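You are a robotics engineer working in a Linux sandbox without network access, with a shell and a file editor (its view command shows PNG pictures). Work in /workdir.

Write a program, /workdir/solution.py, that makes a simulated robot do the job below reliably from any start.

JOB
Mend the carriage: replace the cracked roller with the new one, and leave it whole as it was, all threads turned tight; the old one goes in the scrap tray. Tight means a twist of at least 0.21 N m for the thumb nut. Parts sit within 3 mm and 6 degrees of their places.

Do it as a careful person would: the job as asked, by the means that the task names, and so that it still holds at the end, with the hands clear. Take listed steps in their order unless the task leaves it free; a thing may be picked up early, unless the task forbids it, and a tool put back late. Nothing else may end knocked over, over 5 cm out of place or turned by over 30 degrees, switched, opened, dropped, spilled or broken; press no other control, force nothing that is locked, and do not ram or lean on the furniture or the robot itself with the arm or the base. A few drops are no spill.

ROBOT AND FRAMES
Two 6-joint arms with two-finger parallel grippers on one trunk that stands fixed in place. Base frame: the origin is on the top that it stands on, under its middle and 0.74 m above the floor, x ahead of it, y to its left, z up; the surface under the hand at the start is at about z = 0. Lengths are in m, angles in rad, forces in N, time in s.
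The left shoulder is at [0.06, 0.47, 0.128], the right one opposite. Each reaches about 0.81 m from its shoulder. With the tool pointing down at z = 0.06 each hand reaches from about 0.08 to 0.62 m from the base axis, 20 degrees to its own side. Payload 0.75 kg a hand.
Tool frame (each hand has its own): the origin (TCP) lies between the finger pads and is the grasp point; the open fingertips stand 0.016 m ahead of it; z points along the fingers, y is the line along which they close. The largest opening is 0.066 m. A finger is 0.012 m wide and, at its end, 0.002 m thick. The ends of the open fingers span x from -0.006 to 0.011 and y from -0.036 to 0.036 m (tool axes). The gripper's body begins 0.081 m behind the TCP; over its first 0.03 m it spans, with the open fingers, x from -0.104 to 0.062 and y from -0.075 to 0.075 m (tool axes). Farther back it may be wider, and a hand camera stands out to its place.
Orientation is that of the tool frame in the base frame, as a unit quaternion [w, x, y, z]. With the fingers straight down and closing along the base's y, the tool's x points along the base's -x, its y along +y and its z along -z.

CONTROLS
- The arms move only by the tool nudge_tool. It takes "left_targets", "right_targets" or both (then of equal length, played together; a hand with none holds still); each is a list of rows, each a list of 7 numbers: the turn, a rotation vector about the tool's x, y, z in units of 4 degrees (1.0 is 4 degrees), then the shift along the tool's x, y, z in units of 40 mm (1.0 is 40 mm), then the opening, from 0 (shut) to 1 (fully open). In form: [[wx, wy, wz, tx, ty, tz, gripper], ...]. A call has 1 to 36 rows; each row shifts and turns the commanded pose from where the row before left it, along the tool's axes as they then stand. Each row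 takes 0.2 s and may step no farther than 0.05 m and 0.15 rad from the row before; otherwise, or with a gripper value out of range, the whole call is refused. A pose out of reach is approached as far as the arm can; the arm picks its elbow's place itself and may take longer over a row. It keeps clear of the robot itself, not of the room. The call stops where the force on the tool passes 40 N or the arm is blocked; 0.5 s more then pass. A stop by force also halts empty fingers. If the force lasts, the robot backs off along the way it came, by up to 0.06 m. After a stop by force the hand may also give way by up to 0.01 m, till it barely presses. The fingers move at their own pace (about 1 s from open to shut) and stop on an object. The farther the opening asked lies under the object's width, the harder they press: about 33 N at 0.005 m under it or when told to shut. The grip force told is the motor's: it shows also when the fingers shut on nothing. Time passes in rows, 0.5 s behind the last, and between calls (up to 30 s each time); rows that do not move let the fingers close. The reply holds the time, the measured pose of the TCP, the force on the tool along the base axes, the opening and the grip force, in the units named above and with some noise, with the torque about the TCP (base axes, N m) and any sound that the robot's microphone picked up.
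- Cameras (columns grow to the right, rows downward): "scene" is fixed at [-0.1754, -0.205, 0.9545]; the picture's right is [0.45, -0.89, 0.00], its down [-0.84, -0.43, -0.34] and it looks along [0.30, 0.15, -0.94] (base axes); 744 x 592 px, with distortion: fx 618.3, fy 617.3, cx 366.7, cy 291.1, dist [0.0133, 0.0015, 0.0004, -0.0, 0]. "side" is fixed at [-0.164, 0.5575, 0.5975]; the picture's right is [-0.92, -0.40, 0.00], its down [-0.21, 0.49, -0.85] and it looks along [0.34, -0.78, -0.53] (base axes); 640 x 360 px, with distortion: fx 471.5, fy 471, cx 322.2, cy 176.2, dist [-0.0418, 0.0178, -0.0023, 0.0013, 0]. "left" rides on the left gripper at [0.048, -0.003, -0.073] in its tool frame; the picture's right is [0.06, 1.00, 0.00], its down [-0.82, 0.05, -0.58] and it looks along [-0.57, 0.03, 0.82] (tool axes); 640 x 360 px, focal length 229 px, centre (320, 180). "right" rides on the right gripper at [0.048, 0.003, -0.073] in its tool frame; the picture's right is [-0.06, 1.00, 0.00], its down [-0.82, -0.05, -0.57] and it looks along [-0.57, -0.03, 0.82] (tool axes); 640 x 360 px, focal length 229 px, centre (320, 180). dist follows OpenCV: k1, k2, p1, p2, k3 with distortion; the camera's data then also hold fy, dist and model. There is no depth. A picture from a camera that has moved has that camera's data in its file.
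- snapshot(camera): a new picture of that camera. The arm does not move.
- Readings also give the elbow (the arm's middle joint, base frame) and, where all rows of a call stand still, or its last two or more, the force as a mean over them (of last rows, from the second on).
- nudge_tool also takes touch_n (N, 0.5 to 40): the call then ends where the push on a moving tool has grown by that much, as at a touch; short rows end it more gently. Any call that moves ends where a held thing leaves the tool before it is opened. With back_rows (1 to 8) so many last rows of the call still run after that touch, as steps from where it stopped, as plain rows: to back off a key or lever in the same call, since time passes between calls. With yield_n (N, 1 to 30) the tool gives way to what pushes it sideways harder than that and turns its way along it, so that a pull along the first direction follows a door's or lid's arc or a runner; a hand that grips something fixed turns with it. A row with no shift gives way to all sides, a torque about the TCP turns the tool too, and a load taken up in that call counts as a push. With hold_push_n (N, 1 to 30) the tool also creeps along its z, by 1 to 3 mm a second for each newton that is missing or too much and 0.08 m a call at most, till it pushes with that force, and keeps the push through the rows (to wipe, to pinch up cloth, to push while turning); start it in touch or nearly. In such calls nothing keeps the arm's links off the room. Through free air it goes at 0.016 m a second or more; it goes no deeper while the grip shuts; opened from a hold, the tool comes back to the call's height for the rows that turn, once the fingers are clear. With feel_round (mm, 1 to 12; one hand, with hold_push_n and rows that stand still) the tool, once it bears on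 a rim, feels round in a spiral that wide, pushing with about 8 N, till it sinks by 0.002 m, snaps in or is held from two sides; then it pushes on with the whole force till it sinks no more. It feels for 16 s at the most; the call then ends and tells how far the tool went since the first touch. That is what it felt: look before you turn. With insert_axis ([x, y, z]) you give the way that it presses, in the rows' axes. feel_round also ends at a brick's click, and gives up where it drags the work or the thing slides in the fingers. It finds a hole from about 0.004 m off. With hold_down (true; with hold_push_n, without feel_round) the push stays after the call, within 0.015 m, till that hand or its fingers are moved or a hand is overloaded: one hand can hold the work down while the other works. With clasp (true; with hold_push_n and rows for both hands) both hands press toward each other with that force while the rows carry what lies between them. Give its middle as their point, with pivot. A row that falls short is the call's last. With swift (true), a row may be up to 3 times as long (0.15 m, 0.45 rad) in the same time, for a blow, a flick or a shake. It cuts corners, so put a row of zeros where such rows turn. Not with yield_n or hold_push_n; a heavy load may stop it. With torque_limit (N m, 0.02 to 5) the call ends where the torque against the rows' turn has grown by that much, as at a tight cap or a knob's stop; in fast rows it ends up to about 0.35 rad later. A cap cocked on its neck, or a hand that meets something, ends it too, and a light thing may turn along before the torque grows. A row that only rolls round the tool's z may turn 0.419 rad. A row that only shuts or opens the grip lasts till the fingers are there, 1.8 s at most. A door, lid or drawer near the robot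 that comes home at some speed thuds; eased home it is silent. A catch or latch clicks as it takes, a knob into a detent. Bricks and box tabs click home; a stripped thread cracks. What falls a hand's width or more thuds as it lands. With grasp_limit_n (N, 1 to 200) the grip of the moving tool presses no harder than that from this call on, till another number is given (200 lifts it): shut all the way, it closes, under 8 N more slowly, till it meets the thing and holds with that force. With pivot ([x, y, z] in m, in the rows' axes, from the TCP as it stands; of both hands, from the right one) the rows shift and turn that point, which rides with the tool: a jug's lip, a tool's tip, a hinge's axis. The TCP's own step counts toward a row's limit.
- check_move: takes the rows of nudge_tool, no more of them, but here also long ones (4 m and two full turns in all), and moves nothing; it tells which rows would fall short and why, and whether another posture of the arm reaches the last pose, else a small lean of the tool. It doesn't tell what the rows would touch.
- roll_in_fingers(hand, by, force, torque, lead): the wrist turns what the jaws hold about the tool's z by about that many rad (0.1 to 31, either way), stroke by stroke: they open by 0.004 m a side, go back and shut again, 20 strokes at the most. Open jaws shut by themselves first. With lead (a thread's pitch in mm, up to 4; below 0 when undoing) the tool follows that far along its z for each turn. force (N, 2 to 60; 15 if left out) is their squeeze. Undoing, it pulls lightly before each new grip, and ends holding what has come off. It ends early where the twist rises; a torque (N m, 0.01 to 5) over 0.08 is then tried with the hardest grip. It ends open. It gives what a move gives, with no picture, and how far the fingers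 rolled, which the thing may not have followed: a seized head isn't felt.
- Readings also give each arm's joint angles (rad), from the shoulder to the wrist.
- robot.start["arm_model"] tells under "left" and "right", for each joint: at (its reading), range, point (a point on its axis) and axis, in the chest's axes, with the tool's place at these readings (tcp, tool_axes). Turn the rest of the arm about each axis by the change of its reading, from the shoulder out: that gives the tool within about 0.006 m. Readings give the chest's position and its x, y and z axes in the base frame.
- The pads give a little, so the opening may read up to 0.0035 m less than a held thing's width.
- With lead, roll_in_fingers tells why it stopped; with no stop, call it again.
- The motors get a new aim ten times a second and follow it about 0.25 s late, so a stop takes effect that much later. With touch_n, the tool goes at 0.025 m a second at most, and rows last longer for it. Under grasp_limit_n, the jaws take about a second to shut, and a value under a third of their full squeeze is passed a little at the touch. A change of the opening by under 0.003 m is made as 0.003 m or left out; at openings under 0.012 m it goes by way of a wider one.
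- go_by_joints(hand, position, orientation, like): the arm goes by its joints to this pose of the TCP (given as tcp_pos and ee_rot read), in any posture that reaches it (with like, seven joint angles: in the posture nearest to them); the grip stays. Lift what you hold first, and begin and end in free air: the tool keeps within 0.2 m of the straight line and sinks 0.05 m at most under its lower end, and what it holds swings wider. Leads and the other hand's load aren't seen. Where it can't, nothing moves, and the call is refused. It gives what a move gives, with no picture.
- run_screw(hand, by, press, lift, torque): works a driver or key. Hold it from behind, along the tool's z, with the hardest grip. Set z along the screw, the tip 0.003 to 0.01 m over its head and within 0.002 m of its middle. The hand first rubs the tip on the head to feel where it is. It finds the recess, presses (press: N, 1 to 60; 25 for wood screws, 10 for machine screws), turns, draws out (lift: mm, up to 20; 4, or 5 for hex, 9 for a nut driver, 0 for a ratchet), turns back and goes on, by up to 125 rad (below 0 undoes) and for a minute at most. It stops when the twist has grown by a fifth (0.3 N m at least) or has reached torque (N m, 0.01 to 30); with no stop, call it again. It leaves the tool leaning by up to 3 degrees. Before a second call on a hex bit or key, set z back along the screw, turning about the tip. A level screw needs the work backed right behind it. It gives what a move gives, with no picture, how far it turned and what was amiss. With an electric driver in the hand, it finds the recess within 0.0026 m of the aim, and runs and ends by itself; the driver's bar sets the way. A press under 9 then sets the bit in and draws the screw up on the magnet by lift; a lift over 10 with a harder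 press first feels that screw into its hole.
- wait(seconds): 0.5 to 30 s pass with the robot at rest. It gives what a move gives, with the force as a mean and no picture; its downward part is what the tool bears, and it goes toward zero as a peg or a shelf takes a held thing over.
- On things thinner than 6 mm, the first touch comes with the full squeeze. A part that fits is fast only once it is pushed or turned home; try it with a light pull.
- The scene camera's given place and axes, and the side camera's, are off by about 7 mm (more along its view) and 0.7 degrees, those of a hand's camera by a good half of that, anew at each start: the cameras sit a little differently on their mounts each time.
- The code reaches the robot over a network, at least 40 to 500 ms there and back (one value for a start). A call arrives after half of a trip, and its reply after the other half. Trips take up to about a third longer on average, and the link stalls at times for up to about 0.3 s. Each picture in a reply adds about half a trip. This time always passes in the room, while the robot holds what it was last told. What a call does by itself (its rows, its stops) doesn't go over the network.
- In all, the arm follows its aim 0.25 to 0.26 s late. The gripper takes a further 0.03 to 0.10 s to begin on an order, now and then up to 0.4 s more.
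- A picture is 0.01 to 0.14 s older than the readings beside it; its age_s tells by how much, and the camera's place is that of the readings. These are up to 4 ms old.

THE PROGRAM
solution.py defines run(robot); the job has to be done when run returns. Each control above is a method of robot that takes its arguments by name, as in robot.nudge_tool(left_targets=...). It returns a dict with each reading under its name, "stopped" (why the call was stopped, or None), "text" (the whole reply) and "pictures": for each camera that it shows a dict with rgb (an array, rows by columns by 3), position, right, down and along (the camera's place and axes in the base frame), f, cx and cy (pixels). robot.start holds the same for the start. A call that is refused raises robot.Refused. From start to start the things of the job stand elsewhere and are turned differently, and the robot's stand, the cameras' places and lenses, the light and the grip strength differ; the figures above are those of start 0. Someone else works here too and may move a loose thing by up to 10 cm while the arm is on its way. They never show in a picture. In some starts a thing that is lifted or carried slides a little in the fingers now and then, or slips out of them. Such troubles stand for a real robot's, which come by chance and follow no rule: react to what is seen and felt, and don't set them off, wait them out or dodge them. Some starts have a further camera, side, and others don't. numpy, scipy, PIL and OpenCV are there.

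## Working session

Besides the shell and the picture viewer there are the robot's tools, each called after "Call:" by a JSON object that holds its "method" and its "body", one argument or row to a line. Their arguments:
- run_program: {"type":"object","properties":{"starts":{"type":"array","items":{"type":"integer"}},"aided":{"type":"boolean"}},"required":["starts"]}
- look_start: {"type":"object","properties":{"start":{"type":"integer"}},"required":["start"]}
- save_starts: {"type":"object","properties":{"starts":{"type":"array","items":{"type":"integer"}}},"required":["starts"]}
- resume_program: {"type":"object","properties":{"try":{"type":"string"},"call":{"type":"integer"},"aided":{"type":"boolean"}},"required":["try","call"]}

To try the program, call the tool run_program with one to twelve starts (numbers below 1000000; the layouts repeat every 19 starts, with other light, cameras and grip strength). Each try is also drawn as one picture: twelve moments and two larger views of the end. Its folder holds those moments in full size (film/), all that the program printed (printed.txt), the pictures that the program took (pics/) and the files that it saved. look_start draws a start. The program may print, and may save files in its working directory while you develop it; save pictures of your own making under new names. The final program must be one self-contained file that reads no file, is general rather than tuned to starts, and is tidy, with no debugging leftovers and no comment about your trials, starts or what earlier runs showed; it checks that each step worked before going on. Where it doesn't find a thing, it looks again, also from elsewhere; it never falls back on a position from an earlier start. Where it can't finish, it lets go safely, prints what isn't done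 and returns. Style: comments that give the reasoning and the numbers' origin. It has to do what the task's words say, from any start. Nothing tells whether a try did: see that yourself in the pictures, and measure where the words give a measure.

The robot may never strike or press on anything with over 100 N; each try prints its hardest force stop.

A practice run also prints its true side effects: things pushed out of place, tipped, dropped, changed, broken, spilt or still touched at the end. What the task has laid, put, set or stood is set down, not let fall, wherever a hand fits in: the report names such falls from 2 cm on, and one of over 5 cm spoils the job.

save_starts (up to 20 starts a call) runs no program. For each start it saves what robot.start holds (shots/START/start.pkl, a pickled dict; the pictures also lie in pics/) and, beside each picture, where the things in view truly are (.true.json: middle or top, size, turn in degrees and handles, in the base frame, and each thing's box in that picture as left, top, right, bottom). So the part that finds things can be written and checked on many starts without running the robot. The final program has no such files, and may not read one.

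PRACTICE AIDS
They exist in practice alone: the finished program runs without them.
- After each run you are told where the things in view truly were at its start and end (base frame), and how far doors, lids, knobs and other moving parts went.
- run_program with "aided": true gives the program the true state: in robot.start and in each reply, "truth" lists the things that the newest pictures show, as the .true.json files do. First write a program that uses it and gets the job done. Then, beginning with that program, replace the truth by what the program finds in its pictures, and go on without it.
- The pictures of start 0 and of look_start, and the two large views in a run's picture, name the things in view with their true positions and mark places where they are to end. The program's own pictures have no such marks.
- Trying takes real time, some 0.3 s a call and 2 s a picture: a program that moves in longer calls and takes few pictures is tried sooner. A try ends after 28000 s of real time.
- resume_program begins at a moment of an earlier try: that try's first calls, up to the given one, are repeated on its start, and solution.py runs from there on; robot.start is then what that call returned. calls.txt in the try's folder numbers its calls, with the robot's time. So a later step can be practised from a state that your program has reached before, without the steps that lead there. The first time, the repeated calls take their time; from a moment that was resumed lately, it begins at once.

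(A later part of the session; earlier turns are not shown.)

Call:
{"method": "run_program", "body": {
  "starts": [0,3,7,14],
  "aided": true
}}

```text
start 0: the program ran to its end; ended at 839 s after 408 calls; force stops 0; side effects: none; picture: runs/007_start0/film.png
truly, at the start (base frame, m): roller middle [0.166, 0.1, 0.026], turned -90.0 degrees; roller middle [0.214, 0.1, 0.026], turned -90.0 degrees; roller middle [0.13, -0.077, 0.008], turned -24.0 degrees; roller middle [0.214, 0.02, 0.026], turned -90.0 degrees; cup deck middle [0.19, 0.06, 0.044], turned -90.0 degrees; rubber buffer middle [0.19, 0.13, 0.05], turned -90.0 degrees; rubber buffer middle [0.19, -0.01, 0.05], turned -90.0 degrees; thumb nut middle [0.19, 0.13, 0.065], turned -90.0 degrees; thumb nut middle [0.19, -0.01, 0.065], turned -90.0 degrees; cracked roller middle [0.166, 0.02, 0.026], turned -90.0 degrees; w scrap top [0.105, -0.311, 0.004], turned -115.0 degrees; leaflet middle [0.416, 0.025, 0.133], turned -94.0 degrees; carriage chassis middle [0.19, 0.06, 0.035], turned -90.0 degrees; scrap tray middle [0.105, -0.311, 0.013], turned -115.0 degrees
truly, at the end (base frame, m): roller middle [0.166, 0.1, 0.026], turned -91.0 degrees; roller middle [0.214, 0.1, 0.026], turned -90.0 degrees; roller middle [0.166, 0.02, 0.026], turned -24.0 degrees; roller middle [0.213, 0.02, 0.026], turned -90.0 degrees; cup deck middle [0.19, 0.06, 0.044], turned -91.0 degrees; rubber buffer middle [0.191, 0.13, 0.05], turned -91.0 degrees; rubber buffer middle [0.189, -0.01, 0.05], turned -93.0 degrees; thumb nut middle [0.19, 0.13, 0.07], turned 3.0 degrees; thumb nut middle [0.19, -0.01, 0.07], turned 105.0 degrees; cracked roller middle [0.105, -0.311, 0.012], turned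 -90.0 degrees; w scrap top [0.104, -0.311, 0.004], turned -115.0 degrees; scrap tray middle [0.104, -0.311, 0.013], turned -115.0 degrees; green measure body middle [0.28, -0.725, 0.048], turned -102.0 degrees; carriage chassis middle [0.19, 0.06, 0.035], turned -90.0 degrees; red measure body middle [0.28, -0.815, 0.042], turned -82.0 degrees
 -0.1  0. ] chassis [ 0.9 -0.3] 0.09
[382 775s]       right thumb nut [  30.8 -165.2   14.2] tilt [ 0.  -2.3] yaw 0.1 hand [ 1.7 -0.1 20.7] [-1.7 -0. ] moved [ 0.1  0.8 -0.6] n 41 0.64 true [  31. -166.   15.] tilt 0 yaw 180.0
[382 775s] THREAD_ON right right thumb nut 0.061
[384 779s]    ! snapshot {'camera': 'right'} -> None {'taken': ''}
[384 779s]     look right [ -0.1 -67.3  94.3] tilt [0.1 1.9] yaw 90.0 | ok 97 0.84 innov 0.07 [-0.2  0.1  0.4] chassis [0.5 0.1] -0.04
[384 779s]       right thumb nut [ -0.1 -69.4  73.1] tilt [-0.1 -0.7] yaw 0.4 hand [ 1.3 -0.  21.2] [-2.6 -0.1] moved [-0.   0.4 -0.5] n 44 0.69 true [  0. -71.  75.] tilt 2 yaw 180.0
[385 781s]     move [ -0.4 -67.2  89.1] tilt [0.1 2.5] yaw 89.9 off [-0.9  0.3  1. ] F [-0.2 -2.1 -0.5]
[393 792s]     settle False in 8 off [ 0.9 -0.5 -0.8] tilt [-0.6  3.2]
[394 792s]    ! snapshot {'camera': 'right'} -> None {'taken': ''}
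[394 792s]     look right [  1.8 -67.8  87.6] tilt [-0.5  3.2] yaw 89.9 | ok 90 0.82 innov 0.02 [-0.  -0.  -0.2] chassis [0.6 0.4] -0.10
[394 792s]       right thumb nut [  2.1 -70.1  66.4] tilt [-0.4 -0.1] yaw 0.2 hand [ 1.1 -0.1 21.3] [-3.3  0.1] moved [ 0.1  0.2 -0.1] n 55 0.87 true [  2. -72.  69.] tilt 3 yaw 180.0
[400 800s]     settle True in 6 off [-0.2 -0.3 -0.2] tilt [-0.3  3.2]
[401 803s]     move [ -0.7 -66.8  81.9] tilt [0.  3.2] yaw 90.1 off [-1.   0.5  3.7] F [-0.8  1.1  8.3]
[402 803s]    ! snapshot {'camera': 'right'} -> None {'taken': ''}
[402 803s]     look right [ -0.2 -67.   82. ] tilt [0.  3.1] yaw 90.2 | ok 95 0.86 innov 0.05 [-0.1 -0.2 -0.1] chassis [0.1 0.1] -0.15
[402 803s]       right thumb nut [ -0.2 -68.9  61.2] tilt [ 0.3 -1.8] yaw 0.6 hand [ 0.8  0.  20.9] [-5.   0.2] moved [-0.1  0.3  0.4] n 50 0.81 true [  0. -70.  63.] tilt 0 yaw 179.0
[403 805s]     roll -2.00 [  2.2 -70.6  81.1] tilt [-0.2  3.9] yaw -23.9 F [-0.6 -5.   8.1] T [0.   0.09 0.12] true [  0. -70.  63.] tilt 0 yaw 64.0
[404 807s]     grip 42.3 0.0 N [  1.9 -68.7  78.1] tilt [-0.   3.5] yaw -24.3 F [-0.3  1.2  1.1]
[405 830s]    ! roll_in_fingers {'hand': 'right', 'by': 12, 'force': 15, 'lead': 1.0, 'torque': 0.3} -> the grip shut on nothing {'fingers rolled': 4.014, 'strokes': 2}
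[406 830s]    ! snapshot {'camera': 'right'} -> None {'taken': ''}
[406 830s]     look right [  1.7 -71.8  72.2] tilt [-0.2  4.5] yaw 106.2 | ok 86 0.80 innov 0.02 [-0.1 -0.2 -0.1] chassis [-0.1  0.3] -0.20
[407 833s] REST right
DONE call 408 sim 839.3 real 1471 cpu 29 True /workdir/runs/007_start0

start 3: the program ran to its end; ended at 350 s after 146 calls; force stops 0; side effects: none; picture: runs/007_start3/film.png
truly, at the start (base frame, m): roller middle [0.166, 0.1, 0.026], turned -90.0 degrees; roller middle [0.214, 0.1, 0.026], turned -90.0 degrees; roller middle [0.082, 0.03, 0.008], turned 119.0 degrees; roller middle [0.214, 0.02, 0.026], turned -90.0 degrees; cup deck middle [0.19, 0.06, 0.044], turned -90.0 degrees; rubber buffer middle [0.19, 0.13, 0.05], turned -90.0 degrees; rubber buffer middle [0.19, -0.01, 0.05], turned -90.0 degrees; thumb nut middle [0.19, 0.13, 0.065], turned -90.0 degrees; thumb nut middle [0.19, -0.01, 0.065], turned -90.0 degrees; cracked roller middle [0.166, 0.02, 0.026], turned -90.0 degrees; w scrap top [0.118, -0.182, 0.004], turned 141.0 degrees; leaflet middle [0.435, 0.177, 0.133], turned -103.0 degrees; carriage chassis middle [0.19, 0.06, 0.035], turned -90.0 degrees; scrap tray middle [0.118, -0.182, 0.013], turned 141.0 degrees
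truly, at the end (base frame, m): roller middle [0.166, 0.1, 0.026], turned -90.0 degrees; roller middle [0.214, 0.1, 0.026], turned -90.0 degrees; roller middle [0.082, 0.03, 0.008], turned 119.0 degrees; roller middle [0.214, 0.02, 0.026], turned -90.0 degrees; cup deck middle [0.19, 0.06, 0.044], turned -90.0 degrees; rubber buffer middle [0.19, 0.13, 0.05], turned -90.0 degrees; rubber buffer middle [0.084, -0.043, 0.007], turned 164.0 degrees; thumb nut middle [0.181, 0.226, 0.014], turned -116.0 degrees; thumb nut middle [0.221, -0.105, 0.008], turned 132.0 degrees; cracked roller middle [0.166, 0.02, 0.026], turned -90.0 degrees; w scrap top [0.118, -0.182, 0.004], turned 141.0 degrees; carriage chassis middle [0.19, 0.06, 0.035], turned -90.0 degrees; leaflet middle [0.435, 0.177, 0.133], turned -103.0 degrees; scrap tray middle [0.118, -0.182, 0.013], turned 141.0 degrees; green measure body middle [0.28, -0.725, 0.048], turned -102.0 degrees; short sight glass middle [0.155, -0.76, 0.018], turned 90.0 degrees
ook left [  2.5  70.3 109.3] tilt [ 0.1 -0.7] yaw -89.8 | ok 170 0.91 innov 0.14 [ 0.2  0.3 -0. ] chassis [-0.3 -0.2] 0.02
[140 340s]     settle True in 0 off [ 0.3 -0.5  0.1] tilt [0.2 0. ]
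[141 342s]     settle True in 0 off [-0.3 -0.3  0.2] tilt [-0.1  0.1]
[142 344s]     grip 26.8 32.7 N [-0.8 67.4 79.7] tilt [-0.3  0.3] yaw -90.2 F [ 0.9 -0.7  6. ]
[143 344s]    ! snapshot {'camera': 'left'} -> None {'taken': ''}
[143 344s]     look left [-0.  67.8 79.7] tilt [-0.3  0.1] yaw -90.2 | ok 96 0.91 innov 0.09 [-0.   0.3 -0.1] chassis [-0.2 -0.3] 0.05
[144 346s]     move [-1.1 69.2 87.9] tilt [-0.3  0.1] yaw -90.1 off [-1.1  1.4 -0.7] F [-0.4 -0.4 -2.4]
[145 346s]    ! snapshot {'camera': 'left'} -> None {'taken': ''}
[145 346s]     look left [-0.7 69.2 88.2] tilt [-0.2 -0. ] yaw -90.2 | ok 99 0.86 innov 0.04 [ 0. -0.  0.] chassis [-0.2 -0.2] 0.15
[145 346s]       left thumb nut [-0.5 69.6 69.8] tilt [-0.   1.9] yaw 0.1 hand [ 0.4  0.1 18.4] [-2.  -0.2] moved [ 0.1 -1.6  0.3] n 43 0.68 true [-1. 71. 71.] tilt 0 yaw 216.0
[145 346s] SET_DOWN left [-30. 165.   0.] tilt [0. 0.] yaw -0.0 -1.5707963267948963
[146 350s]    ! nudge_tool {} -> stopped in row 7 (left hand): the held thing left the tool; the commanded pose is now the measured one {'stopped in row 7 (left hand)': 'the held thing left the tool; the commanded pose is now the measured one'}
Traceback (most recent call last):
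  File "solution.py", line 1328, in run
    Job(spy).mend(); result = 'DONE'
    ~~~~~~~~~~~~~^^
  File "solution.py", line 1217, in mend
    self.put_aside(arm, bench.nuts[s])
    ~~~~~~~~~~~~~~^^^^^^^^^^^^^^^^^^^^
  File "solution.py", line 1302, in g
    r = f(self, *a, **k)
  File "solution.py", line 1132, in put_aside
    self.set_down(arm, place, yaw)
    ~~~~~~~~~~~~~^^^^^^^^^^^^^^^^^
  File "solution.py", line 1302, in g
    r = f(self, *a, **k)
  File "solution.py", line 1106, in set_down
    self.travel(arm, raised(tool, 15 * MM))
    ~~~~~~~~~~~^^^^^^^^^^^^^^^^^^^^^^^^^^^^
  File "solution.py", line 955, in travel
    raise Trouble(f"the {arm.side} arm was stopped on its way: {reply['stopped']}")
<run_path>.Trouble: the left arm was stopped on its way: stopped in row 7 (left hand): the held thing left the tool; the commanded pose is now the measured one
FAILED Trouble('the left arm was stopped on its way: stopped in row 7 (left hand): the held thing left the tool; the commanded pose is now the measured one') call 146 sim 349.5 real 661 cpu 15 True /workdir/runs/007_start3

start 7: the program ran to its end; ended at 231 s after 110 calls; force stops 0; side effects: none; picture: runs/007_start7/film.png
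truly, at the start (base frame, m): roller middle [0.166, 0.1, 0.026], turned -90.0 degrees; roller middle [0.214, 0.1, 0.026], turned -90.0 degrees; roller middle [0.064, 0.082, 0.008], turned 132.0 degrees; roller middle [0.214, 0.02, 0.026], turned -90.0 degrees; cup deck middle [0.19, 0.06, 0.044], turned -90.0 degrees; rubber buffer middle [0.19, 0.13, 0.05], turned -90.0 degrees; rubber buffer middle [0.19, -0.01, 0.05], turned -90.0 degrees; thumb nut middle [0.19, 0.13, 0.065], turned -90.0 degrees; thumb nut middle [0.19, -0.01, 0.065], turned -90.0 degrees; cracked roller middle [0.166, 0.02, 0.026], turned -90.0 degrees; w scrap top [0.32, -0.231, 0.004], turned -60.0 degrees; leaflet middle [0.388, 0.172, 0.133], turned -99.0 degrees; scrap tray middle [0.32, -0.231, 0.013], turned -60.0 degrees; carriage chassis middle [0.19, 0.06, 0.035], turned -90.0 degrees
truly, at the end (base frame, m): roller middle [0.166, 0.101, 0.026], turned -90.0 degrees; roller middle [0.214, 0.101, 0.026], turned -90.0 degrees; roller middle [0.064, 0.082, 0.008], turned 132.0 degrees; roller middle [0.214, 0.021, 0.026], turned -90.0 degrees; cup deck middle [0.19, 0.061, 0.044], turned -90.0 degrees; rubber buffer middle [0.19, 0.131, 0.05], turned -90.0 degrees; rubber buffer middle [0.249, -0.132, 0.007], turned 88.0 degrees; thumb nut middle [0.19, 0.131, 0.065], turned -90.0 degrees; thumb nut middle [0.161, -0.104, 0.008], turned 153.0 degrees; cracked roller middle [0.166, 0.021, 0.026], turned -90.0 degrees; w scrap top [0.32, -0.231, 0.004], turned -60.0 degrees; scrap tray middle [0.32, -0.231, 0.013], turned -60.0 degrees; carriage chassis middle [0.19, 0.061, 0.035], turned -90.0 degrees; leaflet middle [0.388, 0.172, 0.133], turned -99.0 degrees
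 tilt [0.4 0.1] yaw 90.0 | ok 181 0.91 innov 0.07 [ 0.2 -0.4 -0.1] chassis [-0.1  0.4] -0.01
[103 218s]     settle True in 1 off [-0.3  0.2 -0.6] tilt [ 0.6 -0.2]
[105 221s]     settle True in 1 off [-0.6  0.4 -0.6] tilt [ 0.6 -0.1]
[106 223s]     grip 35.4 32.9 N [ -0.8 -68.3  60.7] tilt [0.5 0. ] yaw 89.7 F [0.7 1.3 6.6]
[107 223s]    ! snapshot {'camera': 'right'} -> None {'taken': ''}
[107 223s]     look right [ -0.7 -67.   58.6] tilt [ 0.6 -0. ] yaw 89.7 | ok 95 0.83 innov 0.08 [ 0.1 -0.3 -0.2] chassis [-0.   0.7] 0.03
[108 226s]     move [ -0.4 -67.4  84.9] tilt [0.4 0.3] yaw 89.5 off [ 0.3 -0.4 -0.7] F [ 0.9  1.8 -1.9]
[109 226s]    ! snapshot {'camera': 'right'} -> None {'taken': ''}
[109 226s]     look right [ -0.9 -65.9  82.9] tilt [0.5 0.2] yaw 89.6 | ok 124 0.89 innov 0.04 [ 0.1 -0.1  0.1] chassis [-0.1  0.8] 0.01
[109 226s]       right buffer [ -1.  -68.1  66.7] tilt [ 0.1 -0. ] yaw -0.1 hand [ 2.2 -0.  16.1] [-0.2 -0.3] moved [ 0.   0.4 -0.5] n 51 0.82 true [ -1. -68.  67.] tilt 0 yaw 0.0
[109 226s] SET_DOWN right [  45. -165.    0.] tilt [0. 0.] yaw -0.0 2.356194490192345
[110 231s]    ! nudge_tool {} -> stopped in row 13 (right hand): the held thing left the tool; the commanded pose is now the measured one {'stopped in row 13 (right hand)': 'the held thing left the tool; the commanded pose is now the measured one'}
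Traceback (most recent call last):
  File "solution.py", line 1328, in run
    Job(spy).mend(); result = 'DONE'
    ~~~~~~~~~~~~~^^
  File "solution.py", line 1218, in mend
    self.put_aside(arm, bench.buffers[s])
    ~~~~~~~~~~~~~~^^^^^^^^^^^^^^^^^^^^^^^
  File "solution.py", line 1302, in g
    r = f(self, *a, **k)
  File "solution.py", line 1132, in put_aside
    self.set_down(arm, place, yaw)
    ~~~~~~~~~~~~~^^^^^^^^^^^^^^^^^
  File "solution.py", line 1302, in g
    r = f(self, *a, **k)
  File "solution.py", line 1106, in set_down
    self.travel(arm, raised(tool, 15 * MM))
    ~~~~~~~~~~~^^^^^^^^^^^^^^^^^^^^^^^^^^^^
  File "solution.py", line 955, in travel
    raise Trouble(f"the {arm.side} arm was stopped on its way: {reply['stopped']}")
<run_path>.Trouble: the right arm was stopped on its way: stopped in row 13 (right hand): the held thing left the tool; the commanded pose is now the measured one
FAILED Trouble('the right arm was stopped on its way: stopped in row 13 (right hand): the held thing left the tool; the commanded pose is now the measured one') call 110 sim 230.6 real 432 cpu 12 True /workdir/runs/007_start7

start 14: the program ran to its end; ended at 863 s after 413 calls; force stops 0; side effects: none; picture: runs/007_start14/film.png
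truly, at the start (base frame, m): roller middle [0.166, 0.0, 0.026], turned -90.0 degrees; roller middle [0.214, 0.0, 0.026], turned -90.0 degrees; roller middle [0.3, -0.067, 0.008], turned -153.0 degrees; roller middle [0.214, -0.08, 0.026], turned -90.0 degrees; cup deck middle [0.19, -0.04, 0.044], turned -90.0 degrees; rubber buffer middle [0.19, 0.03, 0.05], turned -90.0 degrees; rubber buffer middle [0.19, -0.11, 0.05], turned -90.0 degrees; thumb nut middle [0.19, 0.03, 0.065], turned -90.0 degrees; thumb nut middle [0.19, -0.11, 0.065], turned -90.0 degrees; cracked roller middle [0.166, -0.08, 0.026], turned -90.0 degrees; w scrap top [0.129, -0.244, 0.004], turned 74.0 degrees; carriage chassis middle [0.19, -0.04, 0.035], turned -90.0 degrees; leaflet middle [0.501, -0.107, 0.133], turned -95.0 degrees; scrap tray middle [0.129, -0.244, 0.013], turned 74.0 degrees
truly, at the end (base frame, m): roller middle [0.166, 0.0, 0.026], turned -90.0 degrees; roller middle [0.214, -0.001, 0.026], turned -91.0 degrees; roller middle [0.165, -0.08, 0.026], turned 147.0 degrees; roller middle [0.214, -0.08, 0.026], turned -92.0 degrees; cup deck middle [0.191, -0.04, 0.044], turned -90.0 degrees; rubber buffer middle [0.19, 0.03, 0.05], turned 149.0 degrees; rubber buffer middle [0.19, -0.111, 0.05], turned -51.0 degrees; thumb nut middle [0.19, 0.03, 0.07], turned 177.0 degrees; thumb nut middle [0.19, -0.11, 0.067], turned 114.0 degrees; cracked roller middle [0.131, -0.246, 0.012], turned -90.0 degrees; w scrap top [0.129, -0.244, 0.004], turned 74.0 degrees; scrap tray middle [0.129, -0.244, 0.013], turned 74.0 degrees; leaflet middle [0.501, -0.107, 0.133], turned -95.0 degrees; carriage chassis middle [0.19, -0.04, 0.035], turned -90.0 degrees
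]     look right [ -0.4 -71.   93. ] tilt [0.2 2.2] yaw 90.2 | ok 103 0.84 innov 0.07 [-0.2 -0.1  0.4] chassis [0.1 0.4] 0.03
[391 708s]       right thumb nut [ -0.4 -71.1  71. ] tilt [ 0.3 -0.2] yaw -0.5 hand [-0.7 -0.  22. ] [-2.3  0.1] moved [ 0.   0.4 -0.6] n 52 0.80 true [  0. -73.  74.] tilt 2 yaw 233.0
[392 710s]     move [  1.1 -69.   89.9] tilt [-0.1  2.5] yaw 90.1 off [1.  0.5 0.9] F [-0.7 -2.8  0.5]
[398 717s]     settle True in 6 off [-0.   0.4  0.7] tilt [0.  2.8]
[399 717s]    ! snapshot {'camera': 'right'} -> None {'taken': ''}
[399 717s]     look right [ -0.9 -69.2  90. ] tilt [0.2 2.9] yaw 89.8 | ok 105 0.85 innov 0.03 [-0.3  0.1 -0. ] chassis [0.1 0.5] 0.04
[399 717s]       right thumb nut [ -1.  -69.3  67.8] tilt [ 0.7 -0.2] yaw -0.9 hand [-1.   0.  22.2] [-3.   0.5] moved [-0.1  0.3 -0.2] n 52 0.80 true [ -1. -71.  71.] tilt 3 yaw 233.0
[403 721s]     settle True in 4 off [0.3 0.2 0.6] tilt [-0.   3.2]
[404 723s]     move [  0.1 -70.1  83. ] tilt [-0.3  3. ] yaw 89.9 off [ 0.2 -0.8  3.8] F [-1.  -1.5 12.1]
[405 723s]    ! snapshot {'camera': 'right'} -> None {'taken': ''}
[405 723s]     look right [ -0.4 -70.5  83.3] tilt [-0.2  3.1] yaw 90.0 | ok 101 0.85 innov 0.04 [-0.   0.3 -0. ] chassis [0.1 0.6] 0.07
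[405 723s]       right thumb nut [ -0.4 -70.6  60.8] tilt [ 0.5 -0.2] yaw -0.8 hand [-1.1  0.1 22.4] [-3.3  0.7] moved [-0.   0.1 -0.2] n 50 0.76 true [  0. -73.  64.] tilt 3 yaw 233.0
[406 726s]     roll -2.00 [  1.1 -69.7  81.6] tilt [-1.  3.] yaw -23.5 F [1.9 1.2 7.6] T [0.   0.02 0.09] true [  0. -70.  63.] tilt 0 yaw 113.0
[407 727s]     grip 41.4 0.0 N [ -0.5 -71.5  78.7] tilt [-0.7  3.2] yaw -24.4 F [ 1.  -0.2  1. ]
[408 779s]    ! roll_in_fingers {'hand': 'right', 'by': 12, 'force': 15, 'lead': 1.0, 'torque': 0.3} -> None {'fingers rolled': 12.008, 'strokes': 5}
[409 779s]    ! snapshot {'camera': 'right'} -> None {'taken': ''}
[409 779s]     look right [ -1.9 -72.2  73.7] tilt [-0.3  4.4] yaw 10.8 | ok 129 0.88 innov 0.15 [-0.1  0.2 -0. ] chassis [-0.6  0.7] 0.13
[410 853s]    ! roll_in_fingers {'hand': 'right', 'by': 12, 'force': 15, 'lead': 1.0, 'torque': 0.3} -> the grip shut on nothing {'fingers rolled': 10.996, 'strokes': 7}
[411 853s]    ! snapshot {'camera': 'right'} -> None {'taken': ''}
[411 853s]     look right [  0.5 -67.6  71.4] tilt [-0.4  3.3] yaw -168.1 | ok 94 0.92 innov 0.19 [-0.5 -0.5 -0.1] chassis [-0.5 -0.3] 0.06
[412 855s] REST right
DONE call 413 sim 863.0 real 1620 cpu 28 True /workdir/runs/007_start14
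```

```bash
cd /workdir; grep -v "! snapshot" runs/007_start0/printed.txt | cut -c1-190 | sed 's/  */ /g' | sed -n '1,62p'
```

```text
[0 0s] mount left True [-0.2 -0.2 -3.4]
[1 5s] mount right True [ 0.7 -1.7 -6.5]
[3 9s] spot scrap tray [ -86. -371. 0.] tilt [ 0. -0.] yaw -26.0 0.90 true [ -85. -371. 0.] tilt 0 yaw -25.0
[3 9s] spot new roller [ -61. -135. 0.] tilt [0. 0.] yaw -0.0 1.06 true [ -60. -137. 0.] tilt 0 yaw 66.0
[3 9s] leaflet [132. -28. 0.] tilt [ 0. -0.] yaw -3.0 mast [-197.5 -58.8 0. ] tilt [0. 0.] yaw -0.5
[3 9s] CALIBRATE right
[5 23s] mount right True [ 0.6 -1.7 -6.5]
[5 23s] look right [ 5.6 -52.8 163.7] tilt [2.4 0. ] yaw 92.0 | ok 228 0.90 innov 3.98 [ 3.9 -4.7 -2.8] chassis [-0.2 -0. ] 0.03
[7 30s] look right [-19.7 -49.4 138.5] tilt [0.3 0.4] yaw -0.1 | ok 179 0.90 innov 0.20 [-0.5 -0. 0. ] chassis [-0.2 -0.1] -0.12
[7 30s] orange [0.01 1. 1. nan]
[7 30s] UNSCREW right right thumb nut
[9 36s] look right [ -0.7 -69.3 104.9] tilt [-0.1 0.3] yaw 90.0 | ok 165 0.90 innov 0.03 [0.3 0.3 0.1] chassis [-0.1 0. ] 0.01
[12 40s] settle True in 2 off [ 0.7 0.6 -0.8] tilt [-0.4 -0.6]
[21 53s] settle False in 8 off [1. 2. 0.5] tilt [-0. -0.2]
[21 53s] stroke [-2.17 2.63]
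[22 55s] roll -2.40 [ 2.1 -65.2 75. ] tilt [-0.1 -0.2] yaw -46.6 F [1.1 2.7 0.6] T [-0.01 -0.01 0.06] true [ 0. -70. 57.] tilt 0 yaw 0.0
[23 57s] grip 26.2 32.8 N [ -1.8 -67.8 74.3] tilt [0.7 0.6] yaw -47.0 F [-2. -2. 3.7]
[24 60s] roll 4.80 [ 1.5 -67.9 74.6] tilt [0.1 0.5] yaw -132.9 F [-2.7 -3.9 0.5] T [-0.23 -0.11 -0.07] true [ 1. -70. 58.] tilt 0 yaw 270.0
[25 62s] grip 42.3 0.0 N [ 1.8 -67. 74.7] tilt [0.1 0.2] yaw -132.5 F [-0.1 -2.7 -0.1]
[26 65s] roll -4.80 [ 2.9 -66. 74.3] tilt [-0.1 -0.1] yaw -46.6 F [ 0.8 1.4 -0.1] T [-0.02 -0.02 0. ] true [ 0. -70. 58.] tilt 0 yaw -90.0
[27 67s] grip 26.2 33.5 N [ -1.5 -67.8 73.9] tilt [0.3 0.6] yaw -47.1 F [-2.3 -0.8 2.7]
[28 70s] roll 4.80 [ 1.6 -68.1 74.1] tilt [0. 0.5] yaw -133.0 F [-2.1 -2.5 0.5] T [-0.21 -0.14 -0.08] true [ 1. -70. 58.] tilt 0 yaw 178.0
[29 72s] grip 42.3 0.0 N [ 1.8 -67.1 74.3] tilt [0. 0.1] yaw -132.6 F [ 0.1 -1.6 0. ]
[30 75s] roll -4.80 [ 2. -67.5 74.5] tilt [0. 0.2] yaw -46.5 F [-0.3 -1.4 0.6] T [ 0.03 -0.02 0.04] true [ 0. -70. 58.] tilt 0 yaw 178.0
[31 77s] grip 26.2 32.9 N [ 0. -69.2 74.4] tilt [0.3 0.9] yaw -46.7 F [-3.9 -5.7 2.8]
[32 80s] roll 4.80 [ 0.3 -69.3 74.6] tilt [0.3 0.7] yaw -132.6 F [-2.7 -4. 4.1] T [-0.28 -0.15 -0.04] true [ 1. -70. 59.] tilt 0 yaw 91.0
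[33 82s] grip 42.3 0.0 N [ 1.1 -67.6 74.4] tilt [0.1 0.4] yaw -132.4 F [-0.8 -2.5 0.3]
[34 85s] roll -4.80 [ 2.1 -67.1 74.6] tilt [-0. 0.1] yaw -46.1 F [ 0.1 -1.1 -0.5] T [ 0.04 -0.02 0.07] true [ 0. -70. 59.] tilt 0 yaw 91.0
[35 87s] grip 26.2 33.6 N [ -1.6 -67.9 74.3] tilt [0.4 0.6] yaw -46.5 F [-2.4 -0.8 2.2]
[36 90s] roll 4.80 [ 1.4 -68.3 74.6] tilt [0.1 0.4] yaw -132.9 F [-2.8 -1.4 0.9] T [-0.21 -0.2 -0.08] true [ 1. -70. 60.] tilt 0 yaw -1.0
[37 92s] grip 42.3 0.0 N [ 1.5 -67. 74.6] tilt [0.2 0. ] yaw -132.0 F [ 0. -0.6 0.6]
[38 96s] roll -4.81 [ 2.3 -66.3 74.7] tilt [-0.1 0. ] yaw -47.1 F [0. 2.2 0.3] T [-0.01 0.02 0.03] true [ 0. -70. 60.] tilt 0 yaw 0.0
[39 97s] grip 26.2 32.8 N [ -0.9 -68.6 74.6] tilt [0.5 0.7] yaw -47.3 F [-2.6 -3.4 1. ]
[40 101s] roll 4.80 [ 0.7 -68.8 74.7] tilt [0.2 0.7] yaw -133.3 F [-2.7 -3.3 3.4] T [-0.2 -0.16 -0.04] true [ 1. -70. 61.] tilt 0 yaw -90.0
[41 102s] grip 42.0 0.0 N [ 2. -66. 74.5] tilt [-0.2 -0.1] yaw -132.7 F [-0.5 0.6 -0.1]
[42 106s] roll -4.79 [ 1.1 -67.4 74.5] tilt [0.2 0.3] yaw -46.2 F [-0.8 -3.8 -0.9] T [ 0.04 -0.01 0.04] true [ 0. -70. 61.] tilt 0 yaw -89.0
[43 107s] grip 26.2 33.1 N [ -1. -68.5 75.1] tilt [0.5 0.7] yaw -46.4 F [-2.5 -5.2 1.3]
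[44 111s] roll 4.80 [ 0.7 -68.5 75.2] tilt [0.2 0.7] yaw -132.6 F [-1. -3.4 3.9] T [-0.24 -0.2 -0.05] true [ 1. -70. 61.] tilt 0 yaw 181.0
[45 112s] grip 42.0 0.1 N [ 1.9 -66.1 74.9] tilt [-0.1 -0.1] yaw -132.4 F [-0.6 -1.5 -0.6]
[46 115s] roll -4.80 [ 1.7 -67. 75.4] tilt [0. 0.2] yaw -46.1 F [-1.1 -0.7 0.5] T [ 0.01 0.05 -0.03] true [ 0. -70. 61.] tilt 0 yaw 181.0
[47 117s] grip 26.0 33.0 N [ -0.9 -68.6 75. ] tilt [0.3 0.8] yaw -46.7 F [-4. -4.7 1.7]
[48 121s] roll 4.80 [ 0.9 -68.8 75.1] tilt [0.2 0.8] yaw -132.7 F [-2.1 -2.8 3. ] T [-0.28 -0.12 -0.12] true [ 1. -70. 62.] tilt 0 yaw 91.0
[49 122s] grip 42.0 0.1 N [ 1.8 -66.5 75.4] tilt [0. 0.1] yaw -132.0 F [0.2 0.7 0.1]
[50 126s] roll -4.81 [ 1.8 -65.4 74.9] tilt [ 0. -0.3] yaw -46.6 F [0.4 0.4 0.3] T [-0.02 0.02 0.02] true [ 1. -70. 62.] tilt 0 yaw 91.0
[51 128s] grip 26.0 33.3 N [ -1.6 -68. 74.8] tilt [0.4 0.6] yaw -47.0 F [-2.6 -3.6 4.5]
[52 131s] roll 4.80 [ 1.1 -68.3 74.8] tilt [0. 0.5] yaw -132.7 F [-1.3 -2.3 2.8] T [-0.25 -0.21 -0.06] true [ 1. -70. 63.] tilt 0 yaw 1.0
[53 133s] grip 42.0 0.0 N [ 1.2 -67.2 74.8] tilt [-0. 0.2] yaw -132.5 F [-0.5 -0.6 -0.6]
[54 136s] roll -4.80 [ 2.2 -67.2 75.2] tilt [0. 0.2] yaw -46.6 F [-1.2 -2.2 0.2] T [ 0.01 -0.02 0.02] true [ 0. -70. 63.] tilt 0 yaw 1.0
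[55 138s] grip 26.2 33.3 N [ -0.8 -68.5 75.1] tilt [0.3 0.8] yaw -46.7 F [-2.7 -3.7 4.1]
[56 141s] roll 4.80 [ 0.9 -68.3 75.3] tilt [0.3 0.5] yaw -133.0 F [-2.8 -3.1 0. ] T [-0.07 0.04 -0.03] true [ 1. -69. 63.] tilt 2 yaw -89.0
[57 143s] grip 42.0 0.0 N [ 1.2 -67. 75. ] tilt [0.2 0.1] yaw -132.1 F [ 0.2 -2. 0.1]
[58 146s] roll -4.81 [ 2.6 -66.3 74.6] tilt [ 0.1 -0.2] yaw -46.6 F [0. 2.9 0.6] T [-0.04 -0.01 0. ] true [ 1. -69. 63.] tilt 0 yaw -89.0
[59 148s] grip 26.2 32.6 N [ -1.1 -67.9 73.8] tilt [0.5 0.3] yaw -47.1 F [-2.4 -1.7 3.6]
[60 152s] roll 4.80 [ 1.7 -68.1 74.3] tilt [0.2 0.3] yaw -133.4 F [-1.7 -2.6 0.2] T [-0.04 0.02 -0.04] true [ 1. -69. 63.] tilt 2 yaw 179.0
[61 153s] grip 42.3 0.0 N [ 1.9 -67.8 74.7] tilt [0.1 0.2] yaw -132.9 F [-0.9 -3.7 -0.1]
[61 153s] PUT_ASIDE right right thumb nut
[61 153s] TAKE right right thumb nut
[63 160s] look right [ -1.3 -71.3 110.1] tilt [0. 0.4] yaw 90.6 | ok 164 0.87 innov 0.08 [0.2 0.3 0. ] chassis [0.3 0.4] 0.02
[64 162s] settle True in 0 off [ 0.3 -0.1 -0.8] tilt [0.1 0.1]
[69 169s] settle True in 4 off [-0.2 -0. 0.1] tilt [ 0.1 -0.5]
[70 171s] grip 27.0 33.3 N [ 0. -68.5 80.5] tilt [ 0.2 -0.4] yaw 89.4 F [0.6 1.7 0.9]
[71 171s] look right [ 0.6 -68.6 80.6] tilt [ 0.1 -0.4] yaw 89.4 | ok 95 0.86 innov 0.06 [ 0.1 -0.1 0.1] chassis [0.4 0.6] -0.01
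```

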